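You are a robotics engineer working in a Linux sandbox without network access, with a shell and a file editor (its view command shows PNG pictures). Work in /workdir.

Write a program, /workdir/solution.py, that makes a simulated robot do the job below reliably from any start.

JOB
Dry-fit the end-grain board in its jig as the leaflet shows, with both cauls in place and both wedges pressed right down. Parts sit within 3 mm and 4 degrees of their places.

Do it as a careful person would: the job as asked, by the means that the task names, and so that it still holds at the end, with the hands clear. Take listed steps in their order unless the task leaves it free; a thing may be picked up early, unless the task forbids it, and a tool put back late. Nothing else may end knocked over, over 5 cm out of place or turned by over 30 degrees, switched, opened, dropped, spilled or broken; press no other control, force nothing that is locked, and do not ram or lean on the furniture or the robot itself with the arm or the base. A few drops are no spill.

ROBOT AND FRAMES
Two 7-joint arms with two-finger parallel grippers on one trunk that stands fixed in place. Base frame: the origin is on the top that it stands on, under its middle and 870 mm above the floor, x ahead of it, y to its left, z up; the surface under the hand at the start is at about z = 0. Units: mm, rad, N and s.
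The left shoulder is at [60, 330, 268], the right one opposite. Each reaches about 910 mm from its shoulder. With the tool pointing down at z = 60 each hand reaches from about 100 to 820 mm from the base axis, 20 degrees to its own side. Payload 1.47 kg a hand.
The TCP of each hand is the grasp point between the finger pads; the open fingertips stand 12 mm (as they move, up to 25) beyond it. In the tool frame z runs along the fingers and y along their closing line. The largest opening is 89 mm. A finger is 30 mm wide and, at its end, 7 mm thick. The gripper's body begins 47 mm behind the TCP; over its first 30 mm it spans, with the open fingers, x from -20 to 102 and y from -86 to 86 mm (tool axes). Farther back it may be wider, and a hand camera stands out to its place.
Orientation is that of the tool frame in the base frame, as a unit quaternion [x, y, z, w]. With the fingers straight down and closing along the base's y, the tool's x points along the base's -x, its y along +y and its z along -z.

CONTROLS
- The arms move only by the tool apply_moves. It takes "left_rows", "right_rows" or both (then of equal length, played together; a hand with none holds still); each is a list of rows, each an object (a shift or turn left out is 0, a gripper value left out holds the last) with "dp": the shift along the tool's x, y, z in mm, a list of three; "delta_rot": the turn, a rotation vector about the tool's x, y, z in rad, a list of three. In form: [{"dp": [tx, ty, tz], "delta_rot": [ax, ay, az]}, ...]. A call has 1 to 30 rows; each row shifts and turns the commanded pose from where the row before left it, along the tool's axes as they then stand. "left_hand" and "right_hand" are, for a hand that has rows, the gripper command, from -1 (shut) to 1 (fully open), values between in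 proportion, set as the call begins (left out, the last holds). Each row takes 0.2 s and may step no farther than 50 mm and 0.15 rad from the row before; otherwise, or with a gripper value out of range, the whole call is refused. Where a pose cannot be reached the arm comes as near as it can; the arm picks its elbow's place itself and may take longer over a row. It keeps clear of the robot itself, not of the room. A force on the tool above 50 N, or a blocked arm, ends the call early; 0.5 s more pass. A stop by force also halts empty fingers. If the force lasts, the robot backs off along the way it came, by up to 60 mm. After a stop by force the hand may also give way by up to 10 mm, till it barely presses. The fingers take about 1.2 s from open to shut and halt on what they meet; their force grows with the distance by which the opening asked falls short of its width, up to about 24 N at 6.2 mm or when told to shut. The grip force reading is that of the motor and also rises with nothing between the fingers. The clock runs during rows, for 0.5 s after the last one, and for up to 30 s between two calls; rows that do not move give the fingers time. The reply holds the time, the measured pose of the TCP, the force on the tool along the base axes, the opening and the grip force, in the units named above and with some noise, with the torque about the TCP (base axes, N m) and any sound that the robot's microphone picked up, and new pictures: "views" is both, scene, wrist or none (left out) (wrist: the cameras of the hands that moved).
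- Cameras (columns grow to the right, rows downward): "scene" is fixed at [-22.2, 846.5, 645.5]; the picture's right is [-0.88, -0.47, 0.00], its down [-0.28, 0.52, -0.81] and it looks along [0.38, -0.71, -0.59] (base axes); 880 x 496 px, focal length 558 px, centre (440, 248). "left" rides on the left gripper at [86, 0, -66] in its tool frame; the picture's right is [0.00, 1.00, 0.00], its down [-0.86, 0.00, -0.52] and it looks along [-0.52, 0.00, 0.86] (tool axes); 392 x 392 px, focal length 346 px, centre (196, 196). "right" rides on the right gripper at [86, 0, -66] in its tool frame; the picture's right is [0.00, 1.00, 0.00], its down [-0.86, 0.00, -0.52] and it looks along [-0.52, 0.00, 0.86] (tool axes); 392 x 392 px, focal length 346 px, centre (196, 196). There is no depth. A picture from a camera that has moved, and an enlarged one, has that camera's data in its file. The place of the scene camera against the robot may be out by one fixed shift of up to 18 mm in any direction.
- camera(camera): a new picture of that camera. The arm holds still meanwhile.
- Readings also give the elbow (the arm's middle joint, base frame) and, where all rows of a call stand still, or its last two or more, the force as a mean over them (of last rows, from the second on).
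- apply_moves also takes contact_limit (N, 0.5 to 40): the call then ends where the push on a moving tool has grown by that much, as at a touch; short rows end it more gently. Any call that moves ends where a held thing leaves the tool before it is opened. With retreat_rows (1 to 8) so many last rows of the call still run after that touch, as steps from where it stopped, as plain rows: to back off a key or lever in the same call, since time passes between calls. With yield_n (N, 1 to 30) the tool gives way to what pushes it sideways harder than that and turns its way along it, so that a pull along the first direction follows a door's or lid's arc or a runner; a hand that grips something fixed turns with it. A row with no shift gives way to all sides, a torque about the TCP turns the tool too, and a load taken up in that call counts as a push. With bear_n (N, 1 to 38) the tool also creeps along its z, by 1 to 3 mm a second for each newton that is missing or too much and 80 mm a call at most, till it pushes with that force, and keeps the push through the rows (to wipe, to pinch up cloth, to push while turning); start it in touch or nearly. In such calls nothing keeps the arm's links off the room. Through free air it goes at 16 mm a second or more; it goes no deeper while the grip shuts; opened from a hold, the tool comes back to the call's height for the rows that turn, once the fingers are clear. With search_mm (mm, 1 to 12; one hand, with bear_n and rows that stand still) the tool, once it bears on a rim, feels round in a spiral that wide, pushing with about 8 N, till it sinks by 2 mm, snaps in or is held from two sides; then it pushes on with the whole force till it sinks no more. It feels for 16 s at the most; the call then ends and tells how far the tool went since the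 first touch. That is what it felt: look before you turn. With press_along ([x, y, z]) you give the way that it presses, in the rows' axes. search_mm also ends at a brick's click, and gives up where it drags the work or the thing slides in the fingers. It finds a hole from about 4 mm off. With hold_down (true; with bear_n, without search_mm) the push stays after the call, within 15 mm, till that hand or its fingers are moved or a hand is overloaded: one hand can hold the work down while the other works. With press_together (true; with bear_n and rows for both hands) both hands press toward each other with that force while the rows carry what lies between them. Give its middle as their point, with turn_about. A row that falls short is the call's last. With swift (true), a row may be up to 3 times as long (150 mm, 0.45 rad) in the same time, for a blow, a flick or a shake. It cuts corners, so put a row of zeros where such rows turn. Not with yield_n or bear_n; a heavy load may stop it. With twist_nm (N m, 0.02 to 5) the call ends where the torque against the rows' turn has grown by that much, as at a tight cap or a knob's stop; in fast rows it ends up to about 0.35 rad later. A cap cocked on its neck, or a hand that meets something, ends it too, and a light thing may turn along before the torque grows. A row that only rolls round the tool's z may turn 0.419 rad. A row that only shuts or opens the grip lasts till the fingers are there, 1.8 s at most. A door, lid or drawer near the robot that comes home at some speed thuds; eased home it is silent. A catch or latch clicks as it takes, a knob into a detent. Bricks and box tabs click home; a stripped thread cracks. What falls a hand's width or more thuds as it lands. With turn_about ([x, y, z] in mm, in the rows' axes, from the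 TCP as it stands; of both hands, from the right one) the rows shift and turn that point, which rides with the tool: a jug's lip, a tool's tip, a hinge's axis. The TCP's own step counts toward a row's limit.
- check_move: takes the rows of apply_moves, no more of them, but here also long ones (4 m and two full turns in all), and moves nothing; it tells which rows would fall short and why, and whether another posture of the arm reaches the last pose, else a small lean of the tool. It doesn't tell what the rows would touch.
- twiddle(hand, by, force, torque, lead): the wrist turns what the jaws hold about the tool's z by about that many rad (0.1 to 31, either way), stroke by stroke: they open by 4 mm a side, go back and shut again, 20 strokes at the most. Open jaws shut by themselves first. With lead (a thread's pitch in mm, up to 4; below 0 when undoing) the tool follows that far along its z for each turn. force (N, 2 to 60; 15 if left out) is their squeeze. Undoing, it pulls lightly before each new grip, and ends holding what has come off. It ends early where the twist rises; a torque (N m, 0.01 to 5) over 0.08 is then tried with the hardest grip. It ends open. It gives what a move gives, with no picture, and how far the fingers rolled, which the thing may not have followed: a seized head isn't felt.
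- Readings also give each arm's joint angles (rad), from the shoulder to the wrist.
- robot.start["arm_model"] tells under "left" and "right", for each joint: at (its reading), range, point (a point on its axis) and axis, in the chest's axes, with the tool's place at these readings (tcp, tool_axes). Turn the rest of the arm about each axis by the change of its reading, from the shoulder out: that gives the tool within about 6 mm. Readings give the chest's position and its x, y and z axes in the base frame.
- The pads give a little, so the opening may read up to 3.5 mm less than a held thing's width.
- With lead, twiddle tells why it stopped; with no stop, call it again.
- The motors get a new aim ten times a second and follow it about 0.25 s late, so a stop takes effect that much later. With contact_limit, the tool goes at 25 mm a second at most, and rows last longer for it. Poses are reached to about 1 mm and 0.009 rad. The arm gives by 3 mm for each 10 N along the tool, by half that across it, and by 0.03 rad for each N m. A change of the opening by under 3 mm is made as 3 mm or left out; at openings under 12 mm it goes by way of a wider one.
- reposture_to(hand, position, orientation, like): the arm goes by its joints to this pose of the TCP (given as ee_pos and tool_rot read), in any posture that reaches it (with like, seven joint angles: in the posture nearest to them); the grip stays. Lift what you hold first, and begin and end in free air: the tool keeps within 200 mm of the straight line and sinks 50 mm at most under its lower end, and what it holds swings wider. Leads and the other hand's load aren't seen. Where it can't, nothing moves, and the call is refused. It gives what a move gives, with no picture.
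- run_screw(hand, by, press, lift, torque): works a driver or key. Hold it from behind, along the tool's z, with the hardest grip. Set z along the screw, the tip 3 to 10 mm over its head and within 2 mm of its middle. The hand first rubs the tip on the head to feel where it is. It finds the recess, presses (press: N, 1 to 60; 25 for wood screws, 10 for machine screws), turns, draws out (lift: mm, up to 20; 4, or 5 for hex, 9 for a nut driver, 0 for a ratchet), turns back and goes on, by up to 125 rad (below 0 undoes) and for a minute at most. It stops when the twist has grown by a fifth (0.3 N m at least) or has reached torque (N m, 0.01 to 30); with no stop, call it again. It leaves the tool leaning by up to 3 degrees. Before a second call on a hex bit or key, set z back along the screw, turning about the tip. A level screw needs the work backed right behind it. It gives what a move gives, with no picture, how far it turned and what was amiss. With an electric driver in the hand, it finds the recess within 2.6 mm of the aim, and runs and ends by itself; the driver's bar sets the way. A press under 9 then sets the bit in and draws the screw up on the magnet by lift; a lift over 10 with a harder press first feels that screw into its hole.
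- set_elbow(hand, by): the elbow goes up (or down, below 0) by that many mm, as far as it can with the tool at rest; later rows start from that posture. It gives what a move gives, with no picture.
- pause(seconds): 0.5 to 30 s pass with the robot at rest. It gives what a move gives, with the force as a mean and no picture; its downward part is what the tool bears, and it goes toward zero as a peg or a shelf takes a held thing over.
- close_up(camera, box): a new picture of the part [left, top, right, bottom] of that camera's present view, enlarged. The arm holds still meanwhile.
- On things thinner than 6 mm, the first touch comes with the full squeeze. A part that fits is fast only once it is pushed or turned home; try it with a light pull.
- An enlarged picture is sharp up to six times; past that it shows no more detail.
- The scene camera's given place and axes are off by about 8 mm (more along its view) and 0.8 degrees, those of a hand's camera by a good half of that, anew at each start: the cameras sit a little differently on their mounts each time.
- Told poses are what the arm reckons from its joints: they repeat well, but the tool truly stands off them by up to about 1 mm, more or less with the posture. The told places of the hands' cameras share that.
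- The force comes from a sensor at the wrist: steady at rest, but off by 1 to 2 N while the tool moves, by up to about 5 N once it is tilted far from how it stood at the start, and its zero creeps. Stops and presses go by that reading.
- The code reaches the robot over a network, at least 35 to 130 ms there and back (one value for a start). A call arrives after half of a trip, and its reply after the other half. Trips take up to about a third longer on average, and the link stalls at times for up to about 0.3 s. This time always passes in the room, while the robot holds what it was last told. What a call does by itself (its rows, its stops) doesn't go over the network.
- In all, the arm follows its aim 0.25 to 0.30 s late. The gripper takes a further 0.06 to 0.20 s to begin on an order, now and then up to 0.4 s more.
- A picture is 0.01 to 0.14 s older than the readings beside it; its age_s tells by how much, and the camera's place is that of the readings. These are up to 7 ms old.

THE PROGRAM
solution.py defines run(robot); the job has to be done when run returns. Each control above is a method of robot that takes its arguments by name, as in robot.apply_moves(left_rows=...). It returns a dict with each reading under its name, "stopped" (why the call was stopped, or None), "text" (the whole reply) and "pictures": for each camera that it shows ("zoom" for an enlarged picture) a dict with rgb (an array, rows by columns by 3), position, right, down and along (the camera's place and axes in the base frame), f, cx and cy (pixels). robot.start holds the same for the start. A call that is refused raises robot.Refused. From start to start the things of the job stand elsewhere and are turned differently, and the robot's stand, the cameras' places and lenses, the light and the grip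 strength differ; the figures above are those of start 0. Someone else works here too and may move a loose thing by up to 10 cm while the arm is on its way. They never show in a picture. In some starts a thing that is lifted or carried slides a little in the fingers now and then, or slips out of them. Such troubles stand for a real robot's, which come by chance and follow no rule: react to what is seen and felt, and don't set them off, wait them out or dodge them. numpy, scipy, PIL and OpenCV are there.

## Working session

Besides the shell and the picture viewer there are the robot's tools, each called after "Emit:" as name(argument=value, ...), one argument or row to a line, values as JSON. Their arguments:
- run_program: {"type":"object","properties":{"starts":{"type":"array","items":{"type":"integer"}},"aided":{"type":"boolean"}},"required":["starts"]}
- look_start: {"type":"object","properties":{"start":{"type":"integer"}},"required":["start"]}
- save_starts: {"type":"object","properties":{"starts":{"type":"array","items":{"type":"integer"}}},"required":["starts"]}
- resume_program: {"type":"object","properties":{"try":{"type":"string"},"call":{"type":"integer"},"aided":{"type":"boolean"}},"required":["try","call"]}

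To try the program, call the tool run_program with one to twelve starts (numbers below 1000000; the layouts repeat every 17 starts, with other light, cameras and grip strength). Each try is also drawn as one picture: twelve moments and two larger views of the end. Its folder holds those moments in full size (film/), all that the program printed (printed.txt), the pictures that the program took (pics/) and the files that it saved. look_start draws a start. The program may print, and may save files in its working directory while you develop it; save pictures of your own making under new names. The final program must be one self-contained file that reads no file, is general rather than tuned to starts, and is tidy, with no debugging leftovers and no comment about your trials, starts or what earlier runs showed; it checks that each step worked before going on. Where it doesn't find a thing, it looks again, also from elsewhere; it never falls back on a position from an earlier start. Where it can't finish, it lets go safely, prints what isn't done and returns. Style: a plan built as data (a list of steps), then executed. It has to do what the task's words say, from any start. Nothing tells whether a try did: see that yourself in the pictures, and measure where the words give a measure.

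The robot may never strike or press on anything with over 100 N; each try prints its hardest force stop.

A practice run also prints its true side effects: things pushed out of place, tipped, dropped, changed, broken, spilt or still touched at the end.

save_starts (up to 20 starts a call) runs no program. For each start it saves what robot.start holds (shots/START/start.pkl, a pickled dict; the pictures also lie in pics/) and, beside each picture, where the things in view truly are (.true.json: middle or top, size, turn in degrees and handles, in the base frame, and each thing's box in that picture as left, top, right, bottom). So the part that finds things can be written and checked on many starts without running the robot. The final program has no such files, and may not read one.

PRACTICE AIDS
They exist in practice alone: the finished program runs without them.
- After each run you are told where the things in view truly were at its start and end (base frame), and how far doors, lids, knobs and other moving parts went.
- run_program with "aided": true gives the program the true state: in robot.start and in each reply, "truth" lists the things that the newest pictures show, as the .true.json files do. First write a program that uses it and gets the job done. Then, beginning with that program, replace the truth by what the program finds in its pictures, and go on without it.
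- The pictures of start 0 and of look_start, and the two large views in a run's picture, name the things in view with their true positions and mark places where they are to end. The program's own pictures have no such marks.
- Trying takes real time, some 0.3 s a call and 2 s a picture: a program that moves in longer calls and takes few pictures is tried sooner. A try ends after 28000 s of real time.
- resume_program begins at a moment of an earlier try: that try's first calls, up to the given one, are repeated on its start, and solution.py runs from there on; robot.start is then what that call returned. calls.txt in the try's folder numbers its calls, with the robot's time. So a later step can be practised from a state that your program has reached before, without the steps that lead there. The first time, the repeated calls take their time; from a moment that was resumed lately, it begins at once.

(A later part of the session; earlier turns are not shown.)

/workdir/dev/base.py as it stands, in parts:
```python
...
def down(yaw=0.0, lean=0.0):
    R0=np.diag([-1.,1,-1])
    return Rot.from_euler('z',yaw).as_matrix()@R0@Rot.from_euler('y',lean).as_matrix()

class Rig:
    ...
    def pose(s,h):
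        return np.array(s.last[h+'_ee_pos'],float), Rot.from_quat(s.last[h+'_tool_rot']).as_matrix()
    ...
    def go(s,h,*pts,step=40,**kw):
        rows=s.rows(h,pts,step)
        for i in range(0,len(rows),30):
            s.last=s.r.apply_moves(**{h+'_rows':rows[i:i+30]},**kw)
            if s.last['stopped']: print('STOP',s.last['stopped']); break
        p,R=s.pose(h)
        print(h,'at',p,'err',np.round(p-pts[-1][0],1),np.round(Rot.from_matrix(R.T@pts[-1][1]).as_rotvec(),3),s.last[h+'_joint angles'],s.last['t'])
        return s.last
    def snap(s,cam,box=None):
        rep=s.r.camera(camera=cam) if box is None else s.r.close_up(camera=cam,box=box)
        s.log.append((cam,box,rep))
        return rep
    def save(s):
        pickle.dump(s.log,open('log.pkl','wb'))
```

Emit:
run_program(
  starts=[2],
  aided=true,
)

```text
start 2: the program ran to its end; ended at 16 s after 21 calls; force stops 0; side effects: none; picture: runs/003_start2/film.png
truly, at the start (base frame, mm): purpleheart end-grain block middle [206.0, 199.0, 23.0], turned -155.0 degrees; walnut end-grain block middle [418.0, 314.0, 23.0], turned -94.0 degrees; purpleheart end-grain block middle [247.0, -221.0, 23.0], turned 61.0 degrees; walnut end-grain block middle [348.0, 318.0, 23.0], turned -94.0 degrees; maple end-grain block middle [273.0, 377.0, 23.0], turned 90.0 degrees; cherry end-grain block middle [273.0, 238.0, 23.0], turned -94.0 degrees; padauk end-grain block middle [211.0, 363.0, 23.0], turned -94.0 degrees; cherry end-grain block middle [230.0, -313.0, 23.0], turned -67.0 degrees; maple end-grain block middle [193.0, 283.0, 23.0], turned -95.0 degrees; walnut end-grain block middle [409.0, 174.0, 23.0], turned -94.0 degrees; purpleheart end-grain block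 middle [278.0, 128.0, 23.0], turned 44.0 degrees; walnut end-grain block middle [339.0, 179.0, 23.0], turned -94.0 degrees; purpleheart end-grain block middle [214.0, -408.0, 23.0], turned 98.0 degrees; taped caul middle [369.0, -319.0, 22.0], turned -94.0 degrees; clamping wedge middle [291.0, -280.0, 32.0], turned 177.0 degrees; taped caul middle [423.0, -347.0, 22.0], turned -93.0 degrees
truly, at the end (base frame, mm): purpleheart end-grain block middle [206.0, 199.0, 23.0], turned -155.0 degrees; walnut end-grain block middle [418.0, 314.0, 23.0], turned -94.0 degrees; purpleheart end-grain block middle [247.0, -221.0, 23.0], turned 61.0 degrees; walnut end-grain block middle [348.0, 318.0, 23.0], turned -94.0 degrees; maple end-grain block middle [273.0, 377.0, 23.0], turned 90.0 degrees; cherry end-grain block middle [273.0, 238.0, 23.0], turned -94.0 degrees; padauk end-grain block middle [211.0, 363.0, 23.0], turned -94.0 degrees; cherry end-grain block middle [230.0, -313.0, 23.0], turned -67.0 degrees; maple end-grain block middle [193.0, 283.0, 23.0], turned -95.0 degrees; walnut end-grain block middle [409.0, 174.0, 23.0], turned -94.0 degrees; purpleheart end-grain block middle [278.0, 128.0, 23.0], turned 44.0 degrees; walnut end-grain block middle [339.0, 179.0, 23.0], turned -94.0 degrees; purpleheart end-grain block middle [214.0, -408.0, 23.0], turned 98.0 degrees; taped caul middle [369.0, -319.0, 22.0], turned -94.0 degrees; clamping wedge middle [291.0, -280.0, 32.0], turned 177.0 degrees; taped caul middle [423.0, -347.0, 22.0], turned -93.0 degrees
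 14.5
[{'name': 'purpleheart end-grain block', 'centre': [206.0, 199.0, 23.0], 'size': [36.0, 36.0, 28.0], 'yaw': -155.0, 'tilt': 0, 'foot_top_z': [9.0, 37.0]}, {'name': 'walnut end-grain block', 'centre': [418.0, 314.0, 23.0], 'size': [108.0, 36.0, 28.0], 'yaw': -94.0, 'tilt': 0, 'foot_top_z': [9.0, 37.0]}, {'name': 'purpleheart end-grain block', 'centre': [247.0, -221.0, 23.0], 'size': [36.0, 36.0, 28.0], 'yaw': 61.0, 'tilt': 0, 'foot_top_z': [9.0, 37.0]}, {'name': 'walnut end-grain block', 'centre': [348.0, 318.0, 23.0], 'size': [108.0, 36.0, 28.0], 'yaw': -94.0, 'tilt': 0, 'foot_top_z': [9.0, 37.0]}, {'name': 'maple end-grain block', 'centre': [273.0, 377.0, 23.0], 'size': [72.0, 36.0, 28.0], 'yaw': 90.0, 'tilt': 0, 'foot_top_z': [9.0, 37.0]}, {'name': 'cherry end-grain block', 'centre': [273.0, 238.0, 23.0], 'size': [72.0, 36.0, 28.0], 'yaw': -94.0, 'tilt': 0, 'foot_top_z': [9.0, 37.0]}, {'name': 'padauk end-grain block', 'centre': [211.0, 363.0, 23.0], 'size': [36.0, 36.0, 28.0], 'yaw': -94.0, 'tilt': 0, 'foot_top_z': [9.0, 37.0]}, {'name': 'cherry end-grain block', 'centre': [230.0, -313.0, 23.0], 'size': [72.0, 36.0, 28.0], 'yaw': -67.0, 'tilt': 0, 'foot_top_z': [9.0, 37.0]}, {'name': 'maple end-grain block', 'centre': [193.0, 283.0, 23.0], 'size': [72.0, 36.0, 28.0], 'yaw': -95.0, 'tilt': 0, 'foot_top_z': [9.0, 37.0]}, {'name': 'walnut end-grain block', 'centre': [409.0, 174.0, 23.0], 'size': [108.0, 36.0, 28.0], 'yaw': -94.0, 'tilt': 0, 'foot_top_z': [9.0, 37.0]}, {'name': 'purpleheart end-grain block', 'centre': [278.0, 128.0, 23.0], 'size': [36.0, 36.0, 28.0], 'yaw': 44.0, 'tilt': 0, 'foot_top_z': [9.0, 37.0]}, {'name': 'walnut end-grain block', 'centre': [339.0, 179.0, 23.0], 'size': [108.0, 36.0, 28.0], 'yaw': -94.0, 'tilt': 0, 'foot_top_z': [9.0, 37.0]}, {'name':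 'purpleheart end-grain block', 'centre': [214.0, -408.0, 23.0], 'size': [36.0, 36.0, 28.0], 'yaw': 98.0, 'tilt': 0, 'foot_top_z': [9.0, 37.0]}, {'name': 'taped caul', 'centre': [369.0, -319.0, 22.0], 'size': [168.0, 16.0, 26.0], 'yaw': -94.0, 'tilt': 0, 'foot_top_z': [9.0, 35.0]}, {'name': 'clamping wedge', 'centre': [291.0, -280.0, 32.0], 'size': [20.0, 54.0, 46.0], 'yaw': 177.0, 'tilt': 0, 'foot_top_z': [9.0, 55.0]}, {'name': 'taped caul', 'centre': [423.0, -347.0, 22.0], 'size': [168.0, 16.0, 26.0], 'yaw': -93.0, 'tilt': 0, 'foot_top_z': [9.0, 35.0]}]
left at [280.2 249.9 230. ] err [ 0.2 -0.1  0. ] [ 0.004 -0.002 -0.001] [1.468, -0.764, -1.023, 2.36, -0.276, 1.705, -2.372] 16.2
```

```bash
cd /workdir; ls -R runs/003_start2; cut -c1-400 runs/003_start2/printed.txt; cat runs/003_start2/calls.txt | cut -c1-200
```

```text
runs/003_start2:
calls.txt
film
film.png
log.pkl
pics
printed.txt
solution.py

runs/003_start2/film:
00_0s.png
01_0s.png
02_4s.png
03_4s.png
04_4s.png
05_11s.png
06_11s.png
07_16s.png
08_16s.png
09_16s.png
10_16s.png
11_16s.png

runs/003_start2/pics:
000_left.json
000_left.png
000_right.json
000_right.png
000_scene.json
000_scene.png
003_scene.json
003_scene.png
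004_zoom.json
004_zoom.png
005_zoom.json
005_zoom.png
006_zoom.json
006_zoom.png
008_right.json
008_right.png
009_zoom.json
009_zoom.png
010_zoom.json
010_zoom.png
011_zoom.json
011_zoom.png
012_zoom.json
012_zoom.png
015_right.json
015_right.png
016_zoom.json
016_zoom.png
018_right.json
018_right.png
019_zoom.json
019_zoom.png
021_left.json
021_left.png
022_zoom.json
022_zoom.png
/workdir/runs/003_start2 ['.link', 'solution.py', 'printed.txt', 'pics']
[{'name': 'purpleheart end-grain block', 'centre': [206.0, 199.0, 23.0], 'size': [36.0, 36.0, 28.0], 'yaw': -155.0, 'tilt': 0, 'foot_top_z': [9.0, 37.0]}, {'name': 'walnut end-grain block', 'centre': [418.0, 314.0, 23.0], 'size': [108.0, 36.0, 28.0], 'yaw': -94.0, 'tilt': 0, 'foot_top_z': [9.0, 37.0]}, {'name': 'purpleheart end-grain block', 'centre': [247.0, -221.0, 23.0], 'size': [36.0, 36.0, 28
left at [299.8 330.  330. ] err [-0.2  0.   0. ] [-0.002  0.004  0.   ] [1.164, -1.152, -0.576, 2.365, -0.541, 1.817, -2.384] 1.2
right at [ 300.1 -329.6  329.9] err [ 0.1  0.4 -0.1] [0. 0. 0.] [0.59, -0.904, -0.347, 2.402, -0.271, 1.611, -2.784] 4.0
t: 4.0
left_ee_pos: [299.9, 329.9, 330.0]
left_tool_rot: [0.0, 1.0, 0.0, 0.0]
left_force: [0.0, -0.1, 0.0]
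left_torque: [0.01, -0.01, 0.0]
left_grip_width: 88.8
left_grip_force: 0.0
left_joint angles: [1.166, -1.148, -0.578, 2.361, -0.539, 1.819, -2.384]
left_elbow: [-12.0, 569.9, 428.1]
right_ee_pos: [300.1, -329.6, 329.9]
right_tool_rot: [0.0, 1.0, 0.0, 0.0]
right_force: [0.1, -0.2, -0.1]
right_torque: [0.03, 0.02, 0.0]
right_grip_width: 88.8
right_grip_force: 0.1
right_joint angles: [0.59, -0.904, -0.347, 2.402, -0.271, 1.611, -2.784]
right_elbow: [-95.9, -456.1, 487.9]
right joints allow a turn about the tool's z of: [6.283, -1.745]
chest position: [0.0, -0.2, 267.9]
chest axes: [[1.0, 0.0, 0.0], [0.0, 1.0, 0.0], [0.0, 0.0, 1.0]]
head pan, tilt: [0.019, 1.066]
dict_keys(['stopped', 'text', 'taken', 'truth', 'pictures']) taken
3.10 times; it has an f, cx and cy of its own {'position': array([-80.9,   1.5, 765.3]), 'right': array([ 0.0192, -0.9998,  0.    ]), 'down': array([-0.8757, -0.0168, -0.4826]), 'along': array([ 0.4825,  0.0093, -0.8758]), 'f': 1224.0, 'cx': 440.0, 'cy': 629.3, 'age_s': 0.115, 'rgb': (496, 880, 3)}
right at [370.5 -10.8 300. ] err [ 0.5 -0.8  0. ] [-0.004 -0.004 -0.001] [0.705, -0.325, 0.223, 2.265, -0.351, 0.949, -2.044] 7.7
{'position': array([263.7,  -9.9, 323.3]), 'right': array([ 6.0e-04,  1.0e+00, -2.7e-03]), 'down': array([0.5507, 0.0018, 0.8347]), 'along': array([ 0.8347, -0.0021, -0.5507]), 'f': 691.1, 'cx': 392.0, 'cy': 392.0, 'age_s': 0.139, 'rgb': (392, 392, 3)}
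{'position': array([263.6,  -9.9, 323.3]), 'right': array([ 7.0e-04,  1.0e+00, -2.8e-03]), 'down': array([0.5507, 0.0019, 0.8347]), 'along': array([ 0.8347, -0.0021, -0.5507]), 'f': 691.1, 'cx': 0.0, 'cy': 392.0, 'age_s': 0.139, 'rgb': (392, 392, 3)}
{'position': array([263.6,  -9.9, 323.3]), 'right': array([ 6.0e-04,  1.0e+00, -2.8e-03]), 'down': array([0.5508, 0.002 , 0.8347]), 'along': array([ 0.8347, -0.0022, -0.5508]), 'f': 691.1, 'cx': 392.0, 'cy': 92.0, 'age_s': 0.125, 'rgb': (392, 392, 3)}
{'position': array([263.6,  -9.9, 323.3]), 'right': array([ 6.0e-04,  1.0e+00, -2.8e-03]), 'down': array([0.5508, 0.002 , 0.8347]), 'along': array([ 0.8347, -0.0022, -0.5508]), 'f': 691.1, 'cx': 0.0, 'cy': 92.0, 'age_s': 0.125, 'rgb': (392, 392, 3)}
right at [279.6 -39.5 229.7] err [-0.4  0.5 -0.3] [-0.002  0.005  0.006] [0.721, -0.028, -0.021, 2.079, 0.337, 1.525, -2.538] 11.3
right at [ 279.8 -328.8  230.1] err [-0.2  1.2  0.1] [ 0.001 -0.006 -0.004] [0.412, -0.401, -0.365, 2.395, -0.08, 1.676, -3.009] 14.5
[{'name': 'purpleheart end-grain block', 'centre': [206.0, 199.0, 23.0], 'size': [36.0, 36.0, 28.0], 'yaw': -155.0, 'tilt': 0, 'foot_top_z': [9.0, 37.0]}, {'name': 'walnut end-grain block', 'centre': [418.0, 314.0, 23.0], 'size': [108.0, 36.0, 28.0], 'yaw': -94.0, 'tilt': 0, 'foot_top_z': [9.0, 37.0]}, {'name': 'purpleheart end-grain block', 'centre': [247.0, -221.0, 23.0], 'size': [36.0, 36.0, 28
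left at [280.2 249.9 230. ] err [ 0.2 -0.1  0. ] [ 0.004 -0.002 -0.001] [1.468, -0.764, -1.023, 2.36, -0.276, 1.705, -2.372] 16.2
1 1.2 s apply_moves
2 4.0 s apply_moves
3 4.1 s camera
4 4.2 s close_up
5 4.4 s close_up
6 4.5 s close_up
7 7.7 s apply_moves
8 7.9 s camera
9 8.0 s close_up
10 8.1 s close_up
11 8.2 s close_up
12 8.3 s close_up
13 11.3 s apply_moves
14 11.4 s camera
15 11.5 s close_up
16 14.5 s apply_moves
17 14.6 s camera
18 14.7 s close_up
19 16.2 s apply_moves
20 16.3 s camera
21 16.4 s close_up
```

```bash
cd /workdir; cat > dev/mont.py <<'E'
import sys,cv2,numpy as np
# mont.py out cols scale rot files...
out,cols,scale,rot=sys.argv[1],int(sys.argv[2]),float(sys.argv[3]),int(sys.argv[4])
ims=[cv2.imread(f) for f in sys.argv[5:]]
ims=[cv2.resize(i,None,fx=scale,fy=scale,interpolation=cv2.INTER_CUBIC if scale>1 else cv2.INTER_AREA) for i in ims]
if rot: ims=[i[::-1,::-1].copy() for i in ims]
h=max(i.shape[0] for i in ims); w=max(i.shape[1] for i in ims)
rows=(len(ims)+cols-1)//cols
M=np.zeros((rows*h,cols*w,3),np.uint8)
for k,i in enumerate(ims):
    M[k//cols*h:k//cols*h+i.shape[0],k%cols*w:k%cols*w+i.shape[1]]=i
cv2.imwrite(out,M)
E
P=runs/003_start2/pics; python3 dev/mont.py pics/m.jpg 2 1.6 1 $P/012_zoom.png $P/011_zoom.png $P/010_zoom.png $P/009_zoom.png; python3 dev/mont.py pics/m2.jpg 3 1.4 1 $P/021_left.png $P/015_right.png $P/018_right.png
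```

```text
(no output)
```

View /workdir/pics/m.jpg

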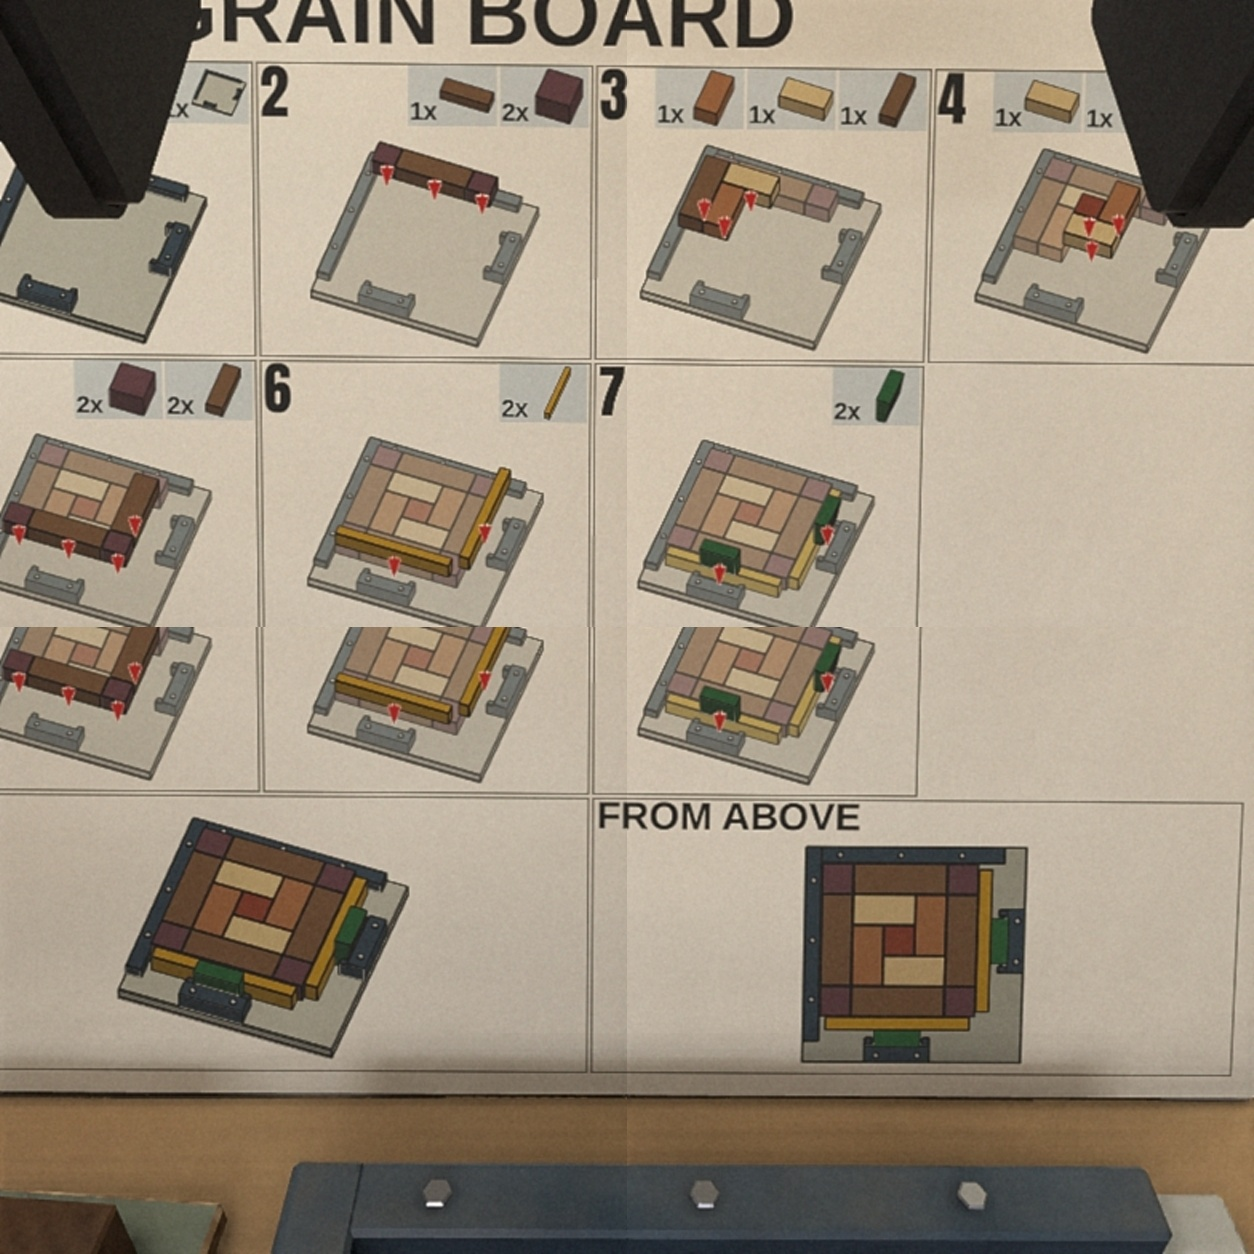

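View /workdir/pics/m2.jpg

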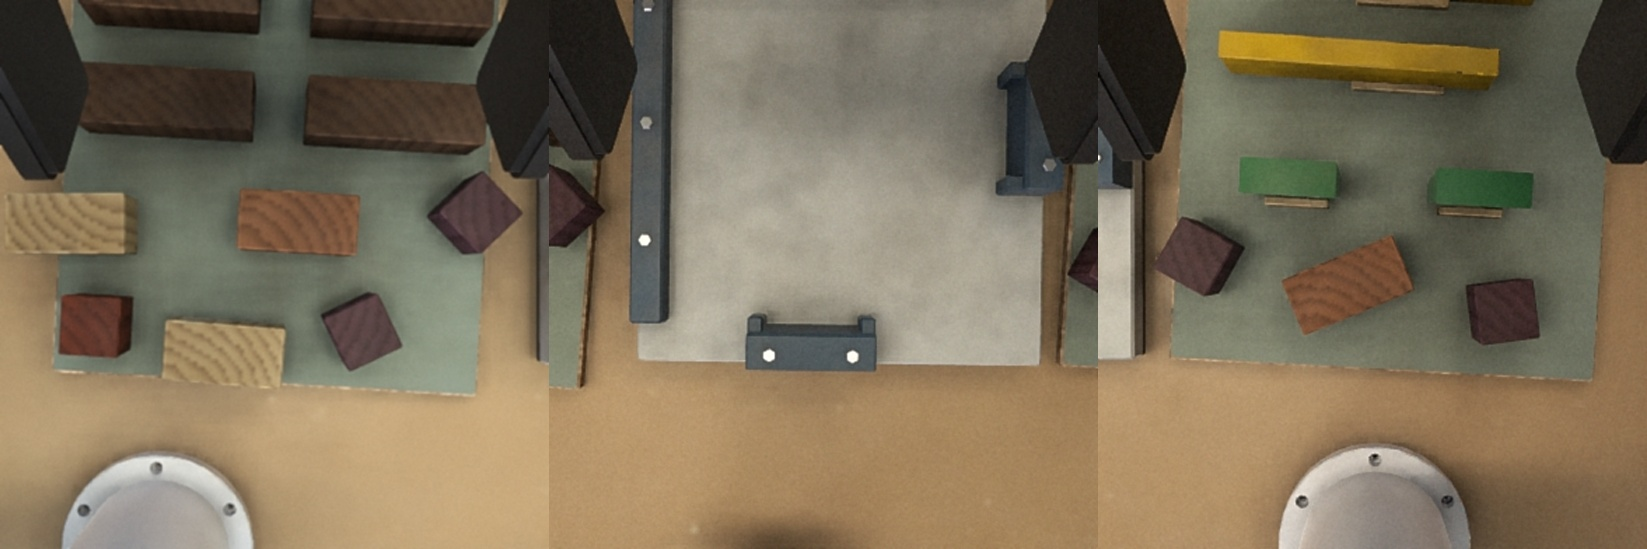

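```bash
cd /workdir; cat >> dev/base.py <<'E'
def proj(pic,P):
    d=np.atleast_2d(P)-pic['position']
    z=d@pic['along']
    return np.c_[pic['cx']+pic['f']*(d@pic['right'])/z, pic['cy']+pic['f']*(d@pic['down'])/z]
def zoom_at(g,cam,P,size):
    pic=g.snap(cam)['pictures'][cam]
    for p,sz in zip(P,size):
        u,v=proj(pic,np.array(p,float))[0]
        r=max(33,pic['f']*sz/2/np.linalg.norm(np.array(p)-pic['position']))
        u=min(max(u,r),392-r); v=min(max(v,r),392-r)
        g.snap(cam,[int(u-r),int(v-r),int(u+r),int(v+r)])
E
cat dev/base.py > solution.py; cat >> solution.py <<'E'
def run(robot):
    g=Rig(robot)
    g.go('left',([300,330,250],down()))
    for tgt,yaw in (([176,363,45],0),([176,363,45],-1.57),([180,280,45],-1.4),([190,330,45],-0.8),([210,330,45],-1.57),([210,330,45],0)):
        rows=g.rows('left',[([tgt[0],tgt[1],120],down(yaw)),(tgt,down(yaw))],step=50)
        rep=robot.check_move(left_rows=rows); print(tgt,yaw,len(rows),{k:v for k,v in rep.items() if k!='truth'})
    g.go('right',([291,-150,200],down(-1.571)))
    g.go('right',([293,-170,100],down(-1.571,-0.45)))
    zoom_at(g,'right',[[291,-280,32],[283,-385,32],[375,-240,22]],[90,90,90])
    g.go('right',([291,-150,200],down(-1.571)))
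    g.go('right',([215,100,200],down(-1.571)))
    g.go('right',([215,100,100],down(-1.571,-0.45)))
    zoom_at(g,'right',[[215,-25,25],[335,-155,25]],[100,120])
    g.go('right',([215,100,200],down(-1.571)))
    g.go('right',([300,-120,200],down(1.571,0)))
    g.go('right',([300,-120,200],down(1.571,-0.8)))
    g.go('left',([300,60,180],down(-1.571)))
    for w in (1,0.35,0,-0.2,-0.55,-1):
        g.last=robot.apply_moves(left_rows=[{}]*3,left_hand=w); print(w,g.last['left_grip_width'],g.last['left_ee_pos'],g.last['t'])
        zoom_at(g,'right',[[300,60,195]],[170])
        g.snap('left')
    g.save()
E
```

```text
(no output)
```

Emit:
run_program(
  starts=[2],
  aided=true,
)

```text
start 2: the program ran to its end; ended at 38 s after 47 calls; force stops 0; side effects: none; picture: runs/004_start2/film.png
truly, at the start (base frame, mm): purpleheart end-grain block middle [206.0, 199.0, 23.0], turned -155.0 degrees; walnut end-grain block middle [418.0, 314.0, 23.0], turned -94.0 degrees; purpleheart end-grain block middle [247.0, -221.0, 23.0], turned 61.0 degrees; walnut end-grain block middle [348.0, 318.0, 23.0], turned -94.0 degrees; maple end-grain block middle [273.0, 377.0, 23.0], turned 90.0 degrees; cherry end-grain block middle [273.0, 238.0, 23.0], turned -94.0 degrees; padauk end-grain block middle [211.0, 363.0, 23.0], turned -94.0 degrees; cherry end-grain block middle [230.0, -313.0, 23.0], turned -67.0 degrees; maple end-grain block middle [193.0, 283.0, 23.0], turned -95.0 degrees; walnut end-grain block middle [409.0, 174.0, 23.0], turned -94.0 degrees; purpleheart end-grain block middle [278.0, 128.0, 23.0], turned 44.0 degrees; walnut end-grain block middle [339.0, 179.0, 23.0], turned -94.0 degrees; purpleheart end-grain block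 middle [214.0, -408.0, 23.0], turned 98.0 degrees; taped caul middle [369.0, -319.0, 22.0], turned -94.0 degrees; clamping wedge middle [291.0, -280.0, 32.0], turned 177.0 degrees; taped caul middle [423.0, -347.0, 22.0], turned -93.0 degrees
truly, at the end (base frame, mm): purpleheart end-grain block middle [206.0, 199.0, 23.0], turned -155.0 degrees; walnut end-grain block middle [418.0, 314.0, 23.0], turned -94.0 degrees; purpleheart end-grain block middle [247.0, -221.0, 23.0], turned 61.0 degrees; walnut end-grain block middle [348.0, 318.0, 23.0], turned -94.0 degrees; maple end-grain block middle [273.0, 377.0, 23.0], turned 90.0 degrees; cherry end-grain block middle [273.0, 238.0, 23.0], turned -94.0 degrees; padauk end-grain block middle [211.0, 363.0, 23.0], turned -94.0 degrees; cherry end-grain block middle [230.0, -313.0, 23.0], turned -67.0 degrees; maple end-grain block middle [193.0, 283.0, 23.0], turned -95.0 degrees; walnut end-grain block middle [409.0, 174.0, 23.0], turned -94.0 degrees; purpleheart end-grain block middle [278.0, 128.0, 23.0], turned 44.0 degrees; walnut end-grain block middle [339.0, 179.0, 23.0], turned -94.0 degrees; purpleheart end-grain block middle [214.0, -408.0, 23.0], turned 98.0 degrees; taped caul middle [369.0, -319.0, 22.0], turned -94.0 degrees; clamping wedge middle [291.0, -280.0, 32.0], turned 177.0 degrees; taped caul middle [423.0, -347.0, 22.0], turned -93.0 degrees
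ne, 'text': 'left hand would fall short: row 9, 10, 11, 12, 13, 14 (row 9: joint 2, 7 at its end (1 is at the shoulder); short by 7.0 mm and 0.07 rad; no clear posture reaches the last pose from here; it does with the tool turned by [0.0, 0.262, 0.0] rad about the base axes)', 'left hand would fall short': 'row 9, 10, 11, 12, 13, 14 (row 9: joint 2, 7 at its end (1 is at the shoulder); short by 7.0 mm and 0.07 rad; no clear posture reaches the last pose from here; it does with the tool turned by [0.0, 0.262, 0.0] rad about the base axes)', 'pictures': {}}
[210, 330, 45] 0 6 {'stopped': None, 'text': "left hand would fall short: row 3, 4 (row 3: the arm would meet the robot's body; short by 10.0 mm and 0.0 rad; no clear posture reaches the last pose from here; it does with the tool turned by [-0.367, 0.367, 0.0] rad about the base axes)", 'left hand would fall short': "row 3, 4 (row 3: the arm would meet the robot's body; short by 10.0 mm and 0.0 rad; no clear posture reaches the last pose from here; it does with the tool turned by [-0.367, 0.367, 0.0] rad about the base axes)", 'pictures': {}}
right at [ 290.6 -150.2  199.9] err [-0.4 -0.2 -0.1] [-0.001  0.001 -0.003] [0.527, -0.602, 0.126, 2.658, 0.079, 1.086, -0.974] 5.0
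right at [ 293.3 -169.7   99.9] err [ 0.3  0.3 -0.1] [ 0.006 -0.002  0.   ] [0.433, -0.169, 0.387, 2.611, -0.286, 1.033, -0.576] 6.4
right at [ 291.4 -149.4  200.7] err [0.4 0.6 0.7] [-0.003  0.006  0.003] [0.515, -0.599, 0.136, 2.653, 0.084, 1.089, -0.984] 8.3
right at [216.5  99.  200.9] err [ 1.5 -1.   0.9] [-0.    -0.006  0.   ] [0.663, -0.021, 0.555, 2.143, 0.014, 1.011, -0.361] 11.1
right at [213.9 101.1 100.5] err [-1.1  1.1  0.5] [-0.     0.001 -0.001] [0.843, 0.511, 0.522, 1.78, -0.34, 1.381, -0.059] 13.3
right at [215.1 100.  199.9] err [ 0.1  0.  -0.1] [-0.003  0.003  0.002] [0.63, -0.009, 0.593, 2.133, 0.009, 1.021, -0.354] 15.9
right at [ 299.9 -120.4  200.4] err [-0.1 -0.4  0.4] [ 0.003  0.    -0.003] [2.211, -1.388, -1.023, 2.477, -1.019, 1.744, -3.063] 21.9
right at [ 298.6 -118.9  201.2] err [-1.4  1.1  1.2] [-0.003 -0.436 -0.008] [2.182, -2.019, -0.948, 2.648, -1.267, 1.89, -3.058] 23.4
left at [299.9  59.8 179.6] err [-0.1 -0.2 -0.4] [-0.006 -0.003  0.   ] [2.325, -1.129, -1.173, 2.402, -0.984, 1.494, -3.061] 26.5
1 88.8 [299.6, 59.7, 180.5] 27.7
0.35 60.0 [299.6, 59.7, 180.4] 29.9
0 44.8 [299.6, 59.7, 180.4] 31.9
-0.2 36.0 [299.6, 59.7, 180.4] 33.9
-0.55 20.0 [299.6, 59.7, 180.4] 36.1
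-1 0.0 [299.6, 59.7, 180.3] 38.0
```

```bash
cd /workdir; head -6 runs/004_start2/printed.txt | sed "s/, 'left hand would.*//" | cut -c1-420; P=runs/004_start2/pics; ls $P | grep png | tr '\n' ' '; python3 dev/mont.py pics/m.jpg 4 1 1 $(ls $P/*zoom.png) $(ls $P/*left.png | sed -n 5p)
```

```text
left at [299.8 330.4 249.4] err [-0.2  0.4 -0.6] [-0.002  0.002  0.   ] [1.103, -1.244, -0.693, 2.601, -0.654, 1.67, -2.377] 1.4
[176, 363, 45] 0 6 {'stopped': None, 'text': "left hand would fall short: row 2, 3, 4 (row 2: the arm would meet the robot's body; short by 12.0 mm and 0.0 rad; no clear posture reaches the last pose from here)"
[176, 363, 45] -1.57 14 {'stopped': None, 'text': 'left hand would fall short: row 8, 9, 10, 11, 12, 13, 14 (row 8: joint 2, 7 at its end (1 is at the shoulder); short by 6.0 mm and 0.035 rad; no clear posture reaches the last pose from here)'
[180, 280, 45] -1.4 13 {'stopped': None, 'text': 'left hand would fall short: row 11, 12, 13 (row 11: joint 2, 7 at its end (1 is at the shoulder); short by 17.0 mm and 0.122 rad; no clear posture reaches the last pose from here)'
[190, 330, 45] -0.8 8 {'stopped': None, 'text': 'left hand would fall short: row 7, 8 (row 7: joint 2, 4, 7 at its end (1 is at the shoulder); short by 29.0 mm and 0.0 rad; another posture of the arm reaches the last pose)'
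[210, 330, 45] -1.57 14 {'stopped': None, 'text': 'left hand would fall short: row 9, 10, 11, 12, 13, 14 (row 9: joint 2, 7 at its end (1 is at the shoulder); short by 7.0 mm and 0.07 rad; no clear posture reaches the last pose from here; it does with the tool turned by [0.0, 0.262, 0.0] rad about the base axes)'
000_left.png 000_right.png 000_scene.png 011_right.png 012_zoom.png 013_zoom.png 014_zoom.png 019_right.png 020_zoom.png 021_zoom.png 029_right.png 030_zoom.png 031_left.png 033_right.png 034_zoom.png 035_left.png 037_right.png 038_zoom.png 039_left.png 042_right.png 043_zoom.png 044_left.png 046_right.png 047_zoom.png 048_left.png 050_right.png 051_zoom.png 052_left.png 
```

View /workdir/pics/m.jpg

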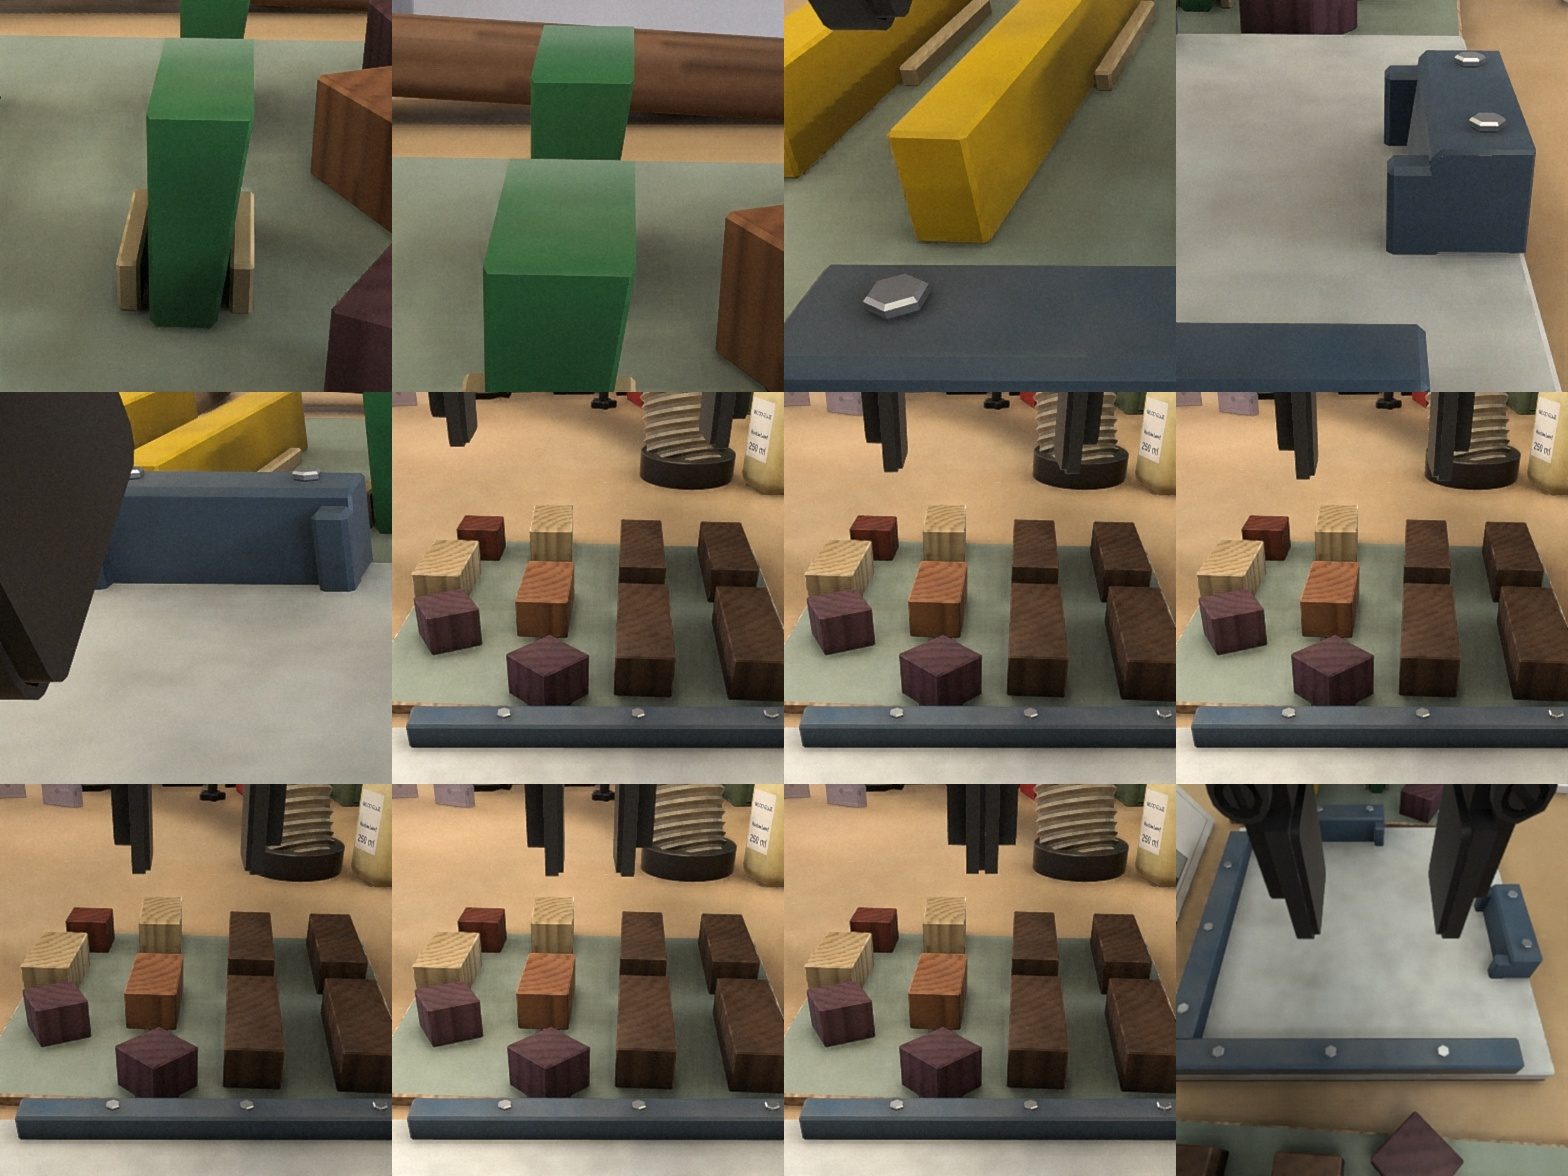

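```bash
cd /workdir
cat dev/base.py > solution.py; cat >> solution.py <<'E'
def run(robot):
    import time
    g=Rig(robot)
    g.go('left',([350,330,250],down(1.57)),([350,330,200],down(3.14)))
    t0=time.time()
    res=[]
    for r in (120,135,150,170):
        for lean in (-0.45,-0.3,-0.15,0,0.25,0.5,0.75):
            line=''
            for yaw in range(0,360,20):
                p,R=g.pose('left'); Q=down(math.radians(yaw),lean); q=np.array([60+r,330,42])
                rep=robot.check_move(left_rows=[{'dp':(R.T@(q-p)).tolist(),'delta_rot':Rot.from_matrix(R.T@Q).as_rotvec().tolist()}])
                tx=rep['text']; res.append((r,lean,yaw,tx))
                line+= 'o' if 'another posture' in tx else '.' if 'short' in tx else '#'
            print(r,'%5.2f'%lean,line,flush=True)
    print(time.time()-t0)
    pickle.dump(res,open('reach.pkl','wb'))
E
```

```text
(no output)
```

Emit:
run_program(
  starts=[2],
  aided=true,
)

```text
start 2: the program ran to its end; ended at 54 s after 505 calls; force stops 0; side effects: none; picture: runs/005_start2/film.png
truly, at the start (base frame, mm): purpleheart end-grain block middle [206.0, 199.0, 23.0], turned -155.0 degrees; walnut end-grain block middle [418.0, 314.0, 23.0], turned -94.0 degrees; purpleheart end-grain block middle [247.0, -221.0, 23.0], turned 61.0 degrees; walnut end-grain block middle [348.0, 318.0, 23.0], turned -94.0 degrees; maple end-grain block middle [273.0, 377.0, 23.0], turned 90.0 degrees; cherry end-grain block middle [273.0, 238.0, 23.0], turned -94.0 degrees; padauk end-grain block middle [211.0, 363.0, 23.0], turned -94.0 degrees; cherry end-grain block middle [230.0, -313.0, 23.0], turned -67.0 degrees; maple end-grain block middle [193.0, 283.0, 23.0], turned -95.0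 degrees; walnut end-grain block middle [409.0, 174.0, 23.0], turned -94.0 degrees; purpleheart end-grain block middle [278.0, 128.0, 23.0], turned 44.0 degrees; walnut end-grain block middle [339.0, 179.0, 23.0], turned -94.0 degrees; purpleheart end-grain block middle [214.0, -408.0, 23.0], turned 98.0 degrees; taped caul middle [369.0, -319.0, 22.0], turned -94.0 degrees; clamping wedge middle [291.0, -280.0, 32.0], turned 177.0 degrees; taped caul middle [423.0, -347.0, 22.0], turned -93.0 degrees
truly, at the end (base frame, mm): purpleheart end-grain block middle [206.0, 199.0, 23.0], turned -155.0 degrees; walnut end-grain block middle [418.0, 314.0, 23.0], turned -94.0 degrees; purpleheart end-grain block middle [247.0, -221.0, 23.0], turned 61.0 degrees; walnut end-grain block middle [348.0, 318.0, 23.0], turned -94.0 degrees; maple end-grain block middle [273.0, 377.0, 23.0], turned 90.0 degrees; cherry end-grain block middle [273.0, 238.0, 23.0], turned -94.0 degrees; padauk end-grain block middle [211.0, 363.0, 23.0], turned -94.0 degrees; cherry end-grain block middle [230.0, -313.0, 23.0], turned -67.0 degrees; maple end-grain block middle [193.0, 283.0, 23.0], turned -95.0 degrees; walnut end-grain block middle [409.0, 174.0, 23.0], turned -94.0 degrees; purpleheart end-grain block middle [278.0, 128.0, 23.0], turned 44.0 degrees; walnut end-grain block middle [339.0, 179.0, 23.0], turned -94.0 degrees; purpleheart end-grain block middle [214.0, -408.0, 23.0], turned 98.0 degrees; taped caul middle [369.0, -319.0, 22.0], turned -94.0 degrees; clamping wedge middle [291.0, -280.0, 32.0], turned 177.0 degrees; taped caul middle [423.0, -347.0, 22.0], turned -93.0 degrees
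left at [350.1 329.9 198.8] err [ 0.1 -0.1 -1.2] [ 0.     0.004 -0.   ] [0.44, -0.656, -0.398, 2.66, -0.267, 1.119, 0.237] 5.4
120 -0.45 ........###.......
120 -0.30 ........###.......
120 -0.15 ........ooo.......
120  0.00 ..................
120  0.25 ..................
120  0.50 ..................
120  0.75 ##...............#
135 -0.45 .......#####......
135 -0.30 ......#######.....
135 -0.15 .......####o......
135  0.00 ..o....ooooo....o.
135  0.25 ..#.............o.
135  0.50 ###.............##
135  0.75 ###.............##
150 -0.45 .....#########....
150 -0.30 ......#######.....
150 -0.15 ..o...######o...o.
150  0.00 ..oo..ooooooo..oo.
150  0.25 .###...o...o...##.
150  0.50 #####..........###
150  0.75 #####.........####
170 -0.45 ...o###########o..
170 -0.30 ..oo##########ooo.
170 -0.15 ..ooo#########ooo.
170  0.00 .###############o.
170  0.25 #####oooo.ooo#####
170  0.50 ######.......#####
170  0.75 ######.......#####
130.51918768882751
```

```bash
cd /workdir; cat runs/005*/printed.txt
```

```text
left at [350.1 329.9 198.8] err [ 0.1 -0.1 -1.2] [ 0.     0.004 -0.   ] [0.44, -0.656, -0.398, 2.66, -0.267, 1.119, 0.237] 5.4
120 -0.45 ........###.......
120 -0.30 ........###.......
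120 -0.15 ........ooo.......
120  0.00 ..................
120  0.25 ..................
120  0.50 ..................
120  0.75 ##...............#
135 -0.45 .......#####......
135 -0.30 ......#######.....
135 -0.15 .......####o......
135  0.00 ..o....ooooo....o.
135  0.25 ..#.............o.
135  0.50 ###.............##
135  0.75 ###.............##
150 -0.45 .....#########....
150 -0.30 ......#######.....
150 -0.15 ..o...######o...o.
150  0.00 ..oo..ooooooo..oo.
150  0.25 .###...o...o...##.
150  0.50 #####..........###
150  0.75 #####.........####
170 -0.45 ...o###########o..
170 -0.30 ..oo##########ooo.
170 -0.15 ..ooo#########ooo.
170  0.00 .###############o.
170  0.25 #####oooo.ooo#####
170  0.50 ######.......#####
170  0.75 ######.......#####
130.51918768882751
```

```bash
cd /workdir
cat >> dev/base.py <<'E'
def aim(P,dist,yaw,lean):
    R=down(yaw,lean)
    al=R@np.array([-0.517,0,0.856])
    return np.array(P,float)-al*dist-R@np.array([86.4,0,-65.3]),R
def touch(g,h,d,lim=3):
    p,R=g.pose(h)
    rows=g.rows(h,[(p+np.array(d),R)],step=2)
    g.last=g.r.apply_moves(**{h+'_rows':rows},contact_limit=lim)
    print('touch',g.last['stopped'],g.last[h+'_ee_pos'],g.last[h+'_force'],g.last['t'])
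    g.last=g.r.pause(seconds=0.5)
    print('   then',g.last[h+'_ee_pos'],g.last[h+'_force'],g.last[h+'_grip_width'])
E
cat dev/base.py > solution.py; cat >> solution.py <<'E'
def run(robot):
    g=Rig(robot)
    C=[325,-40,20]
    def still(h): g.last=robot.apply_moves(**{h+'_rows':[{}]*2})
    g.go('left',([330,330,300],down(1.57)))
    for d,yaw,lean in ((400,0,0.545),(400,0,0.1),(400,-0.8,0.3),(400,-1.57,0.545),(400,-1.57,0.0),(400,-2.4,0.4),(420,-3.14,0.545),(420,-3.14,0.25),(400,-4.71,0.545),(400,-4.71,0.1)):
        g.go('right',aim(C,d,yaw,lean)); still('right')
        g.snap('right')
    for P,yaw in (([215,-25,25],-4.71),([340,-150,25],-4.71),([340,-150,25],-3.14),([215,-25,25],-3.14),([215,-25,25],-1.57),([340,-150,25],-1.57),([340,-150,25],0),([430,65,20],0)):
        g.go('right',aim(P,230,yaw,0.1)); still('right')
        g.snap('right',[106,106,286,286])
    g.go('right',aim([497,-100,48],230,0,-0.55)); still('right')
    g.snap('right'); g.snap('right',[116,116,276,276])
    g.go('right',([330,-40,150],down(-1.571)))
    for w in (1,-0.2,-0.6,-1):
        g.go('right',([330,-40,50],down(-1.571)),right_hand=w); still('right')
        touch(g,'right',[0,0,-40])
    for z in (60,56,52,48,44,40,37):
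        g.go('right',([405,-40,z],down(-1.571))); still('right')
        touch(g,'right',[30,0,0])
    g.go('right',([405,-40,60],down(-1.571)))
    for z in (56,52,48,44,40,37):
        g.go('right',([330,35,z],down(-1.571))); still('right')
        touch(g,'right',[0,30,0])
    g.go('right',([330,0,60],down(-1.571)),([330,-100,200],down(-1.571)))
    g.go('left',aim([330,-100,195],220,-1.571+6.283-0.0,-1.0)[0:1]+(down(3.0),))
    g.go('left',aim([330,-100,195],220,4.712,-1.0)); still('left')
    g.snap('left',[136,136,256,256])
    g.go('right',([330,-100,200],down(-3.1416))); still('right')
    g.snap('left',[136,136,256,256])
    g.snap('left')
    g.snap('right')
    g.save()
E
```

```text
(no output)
```

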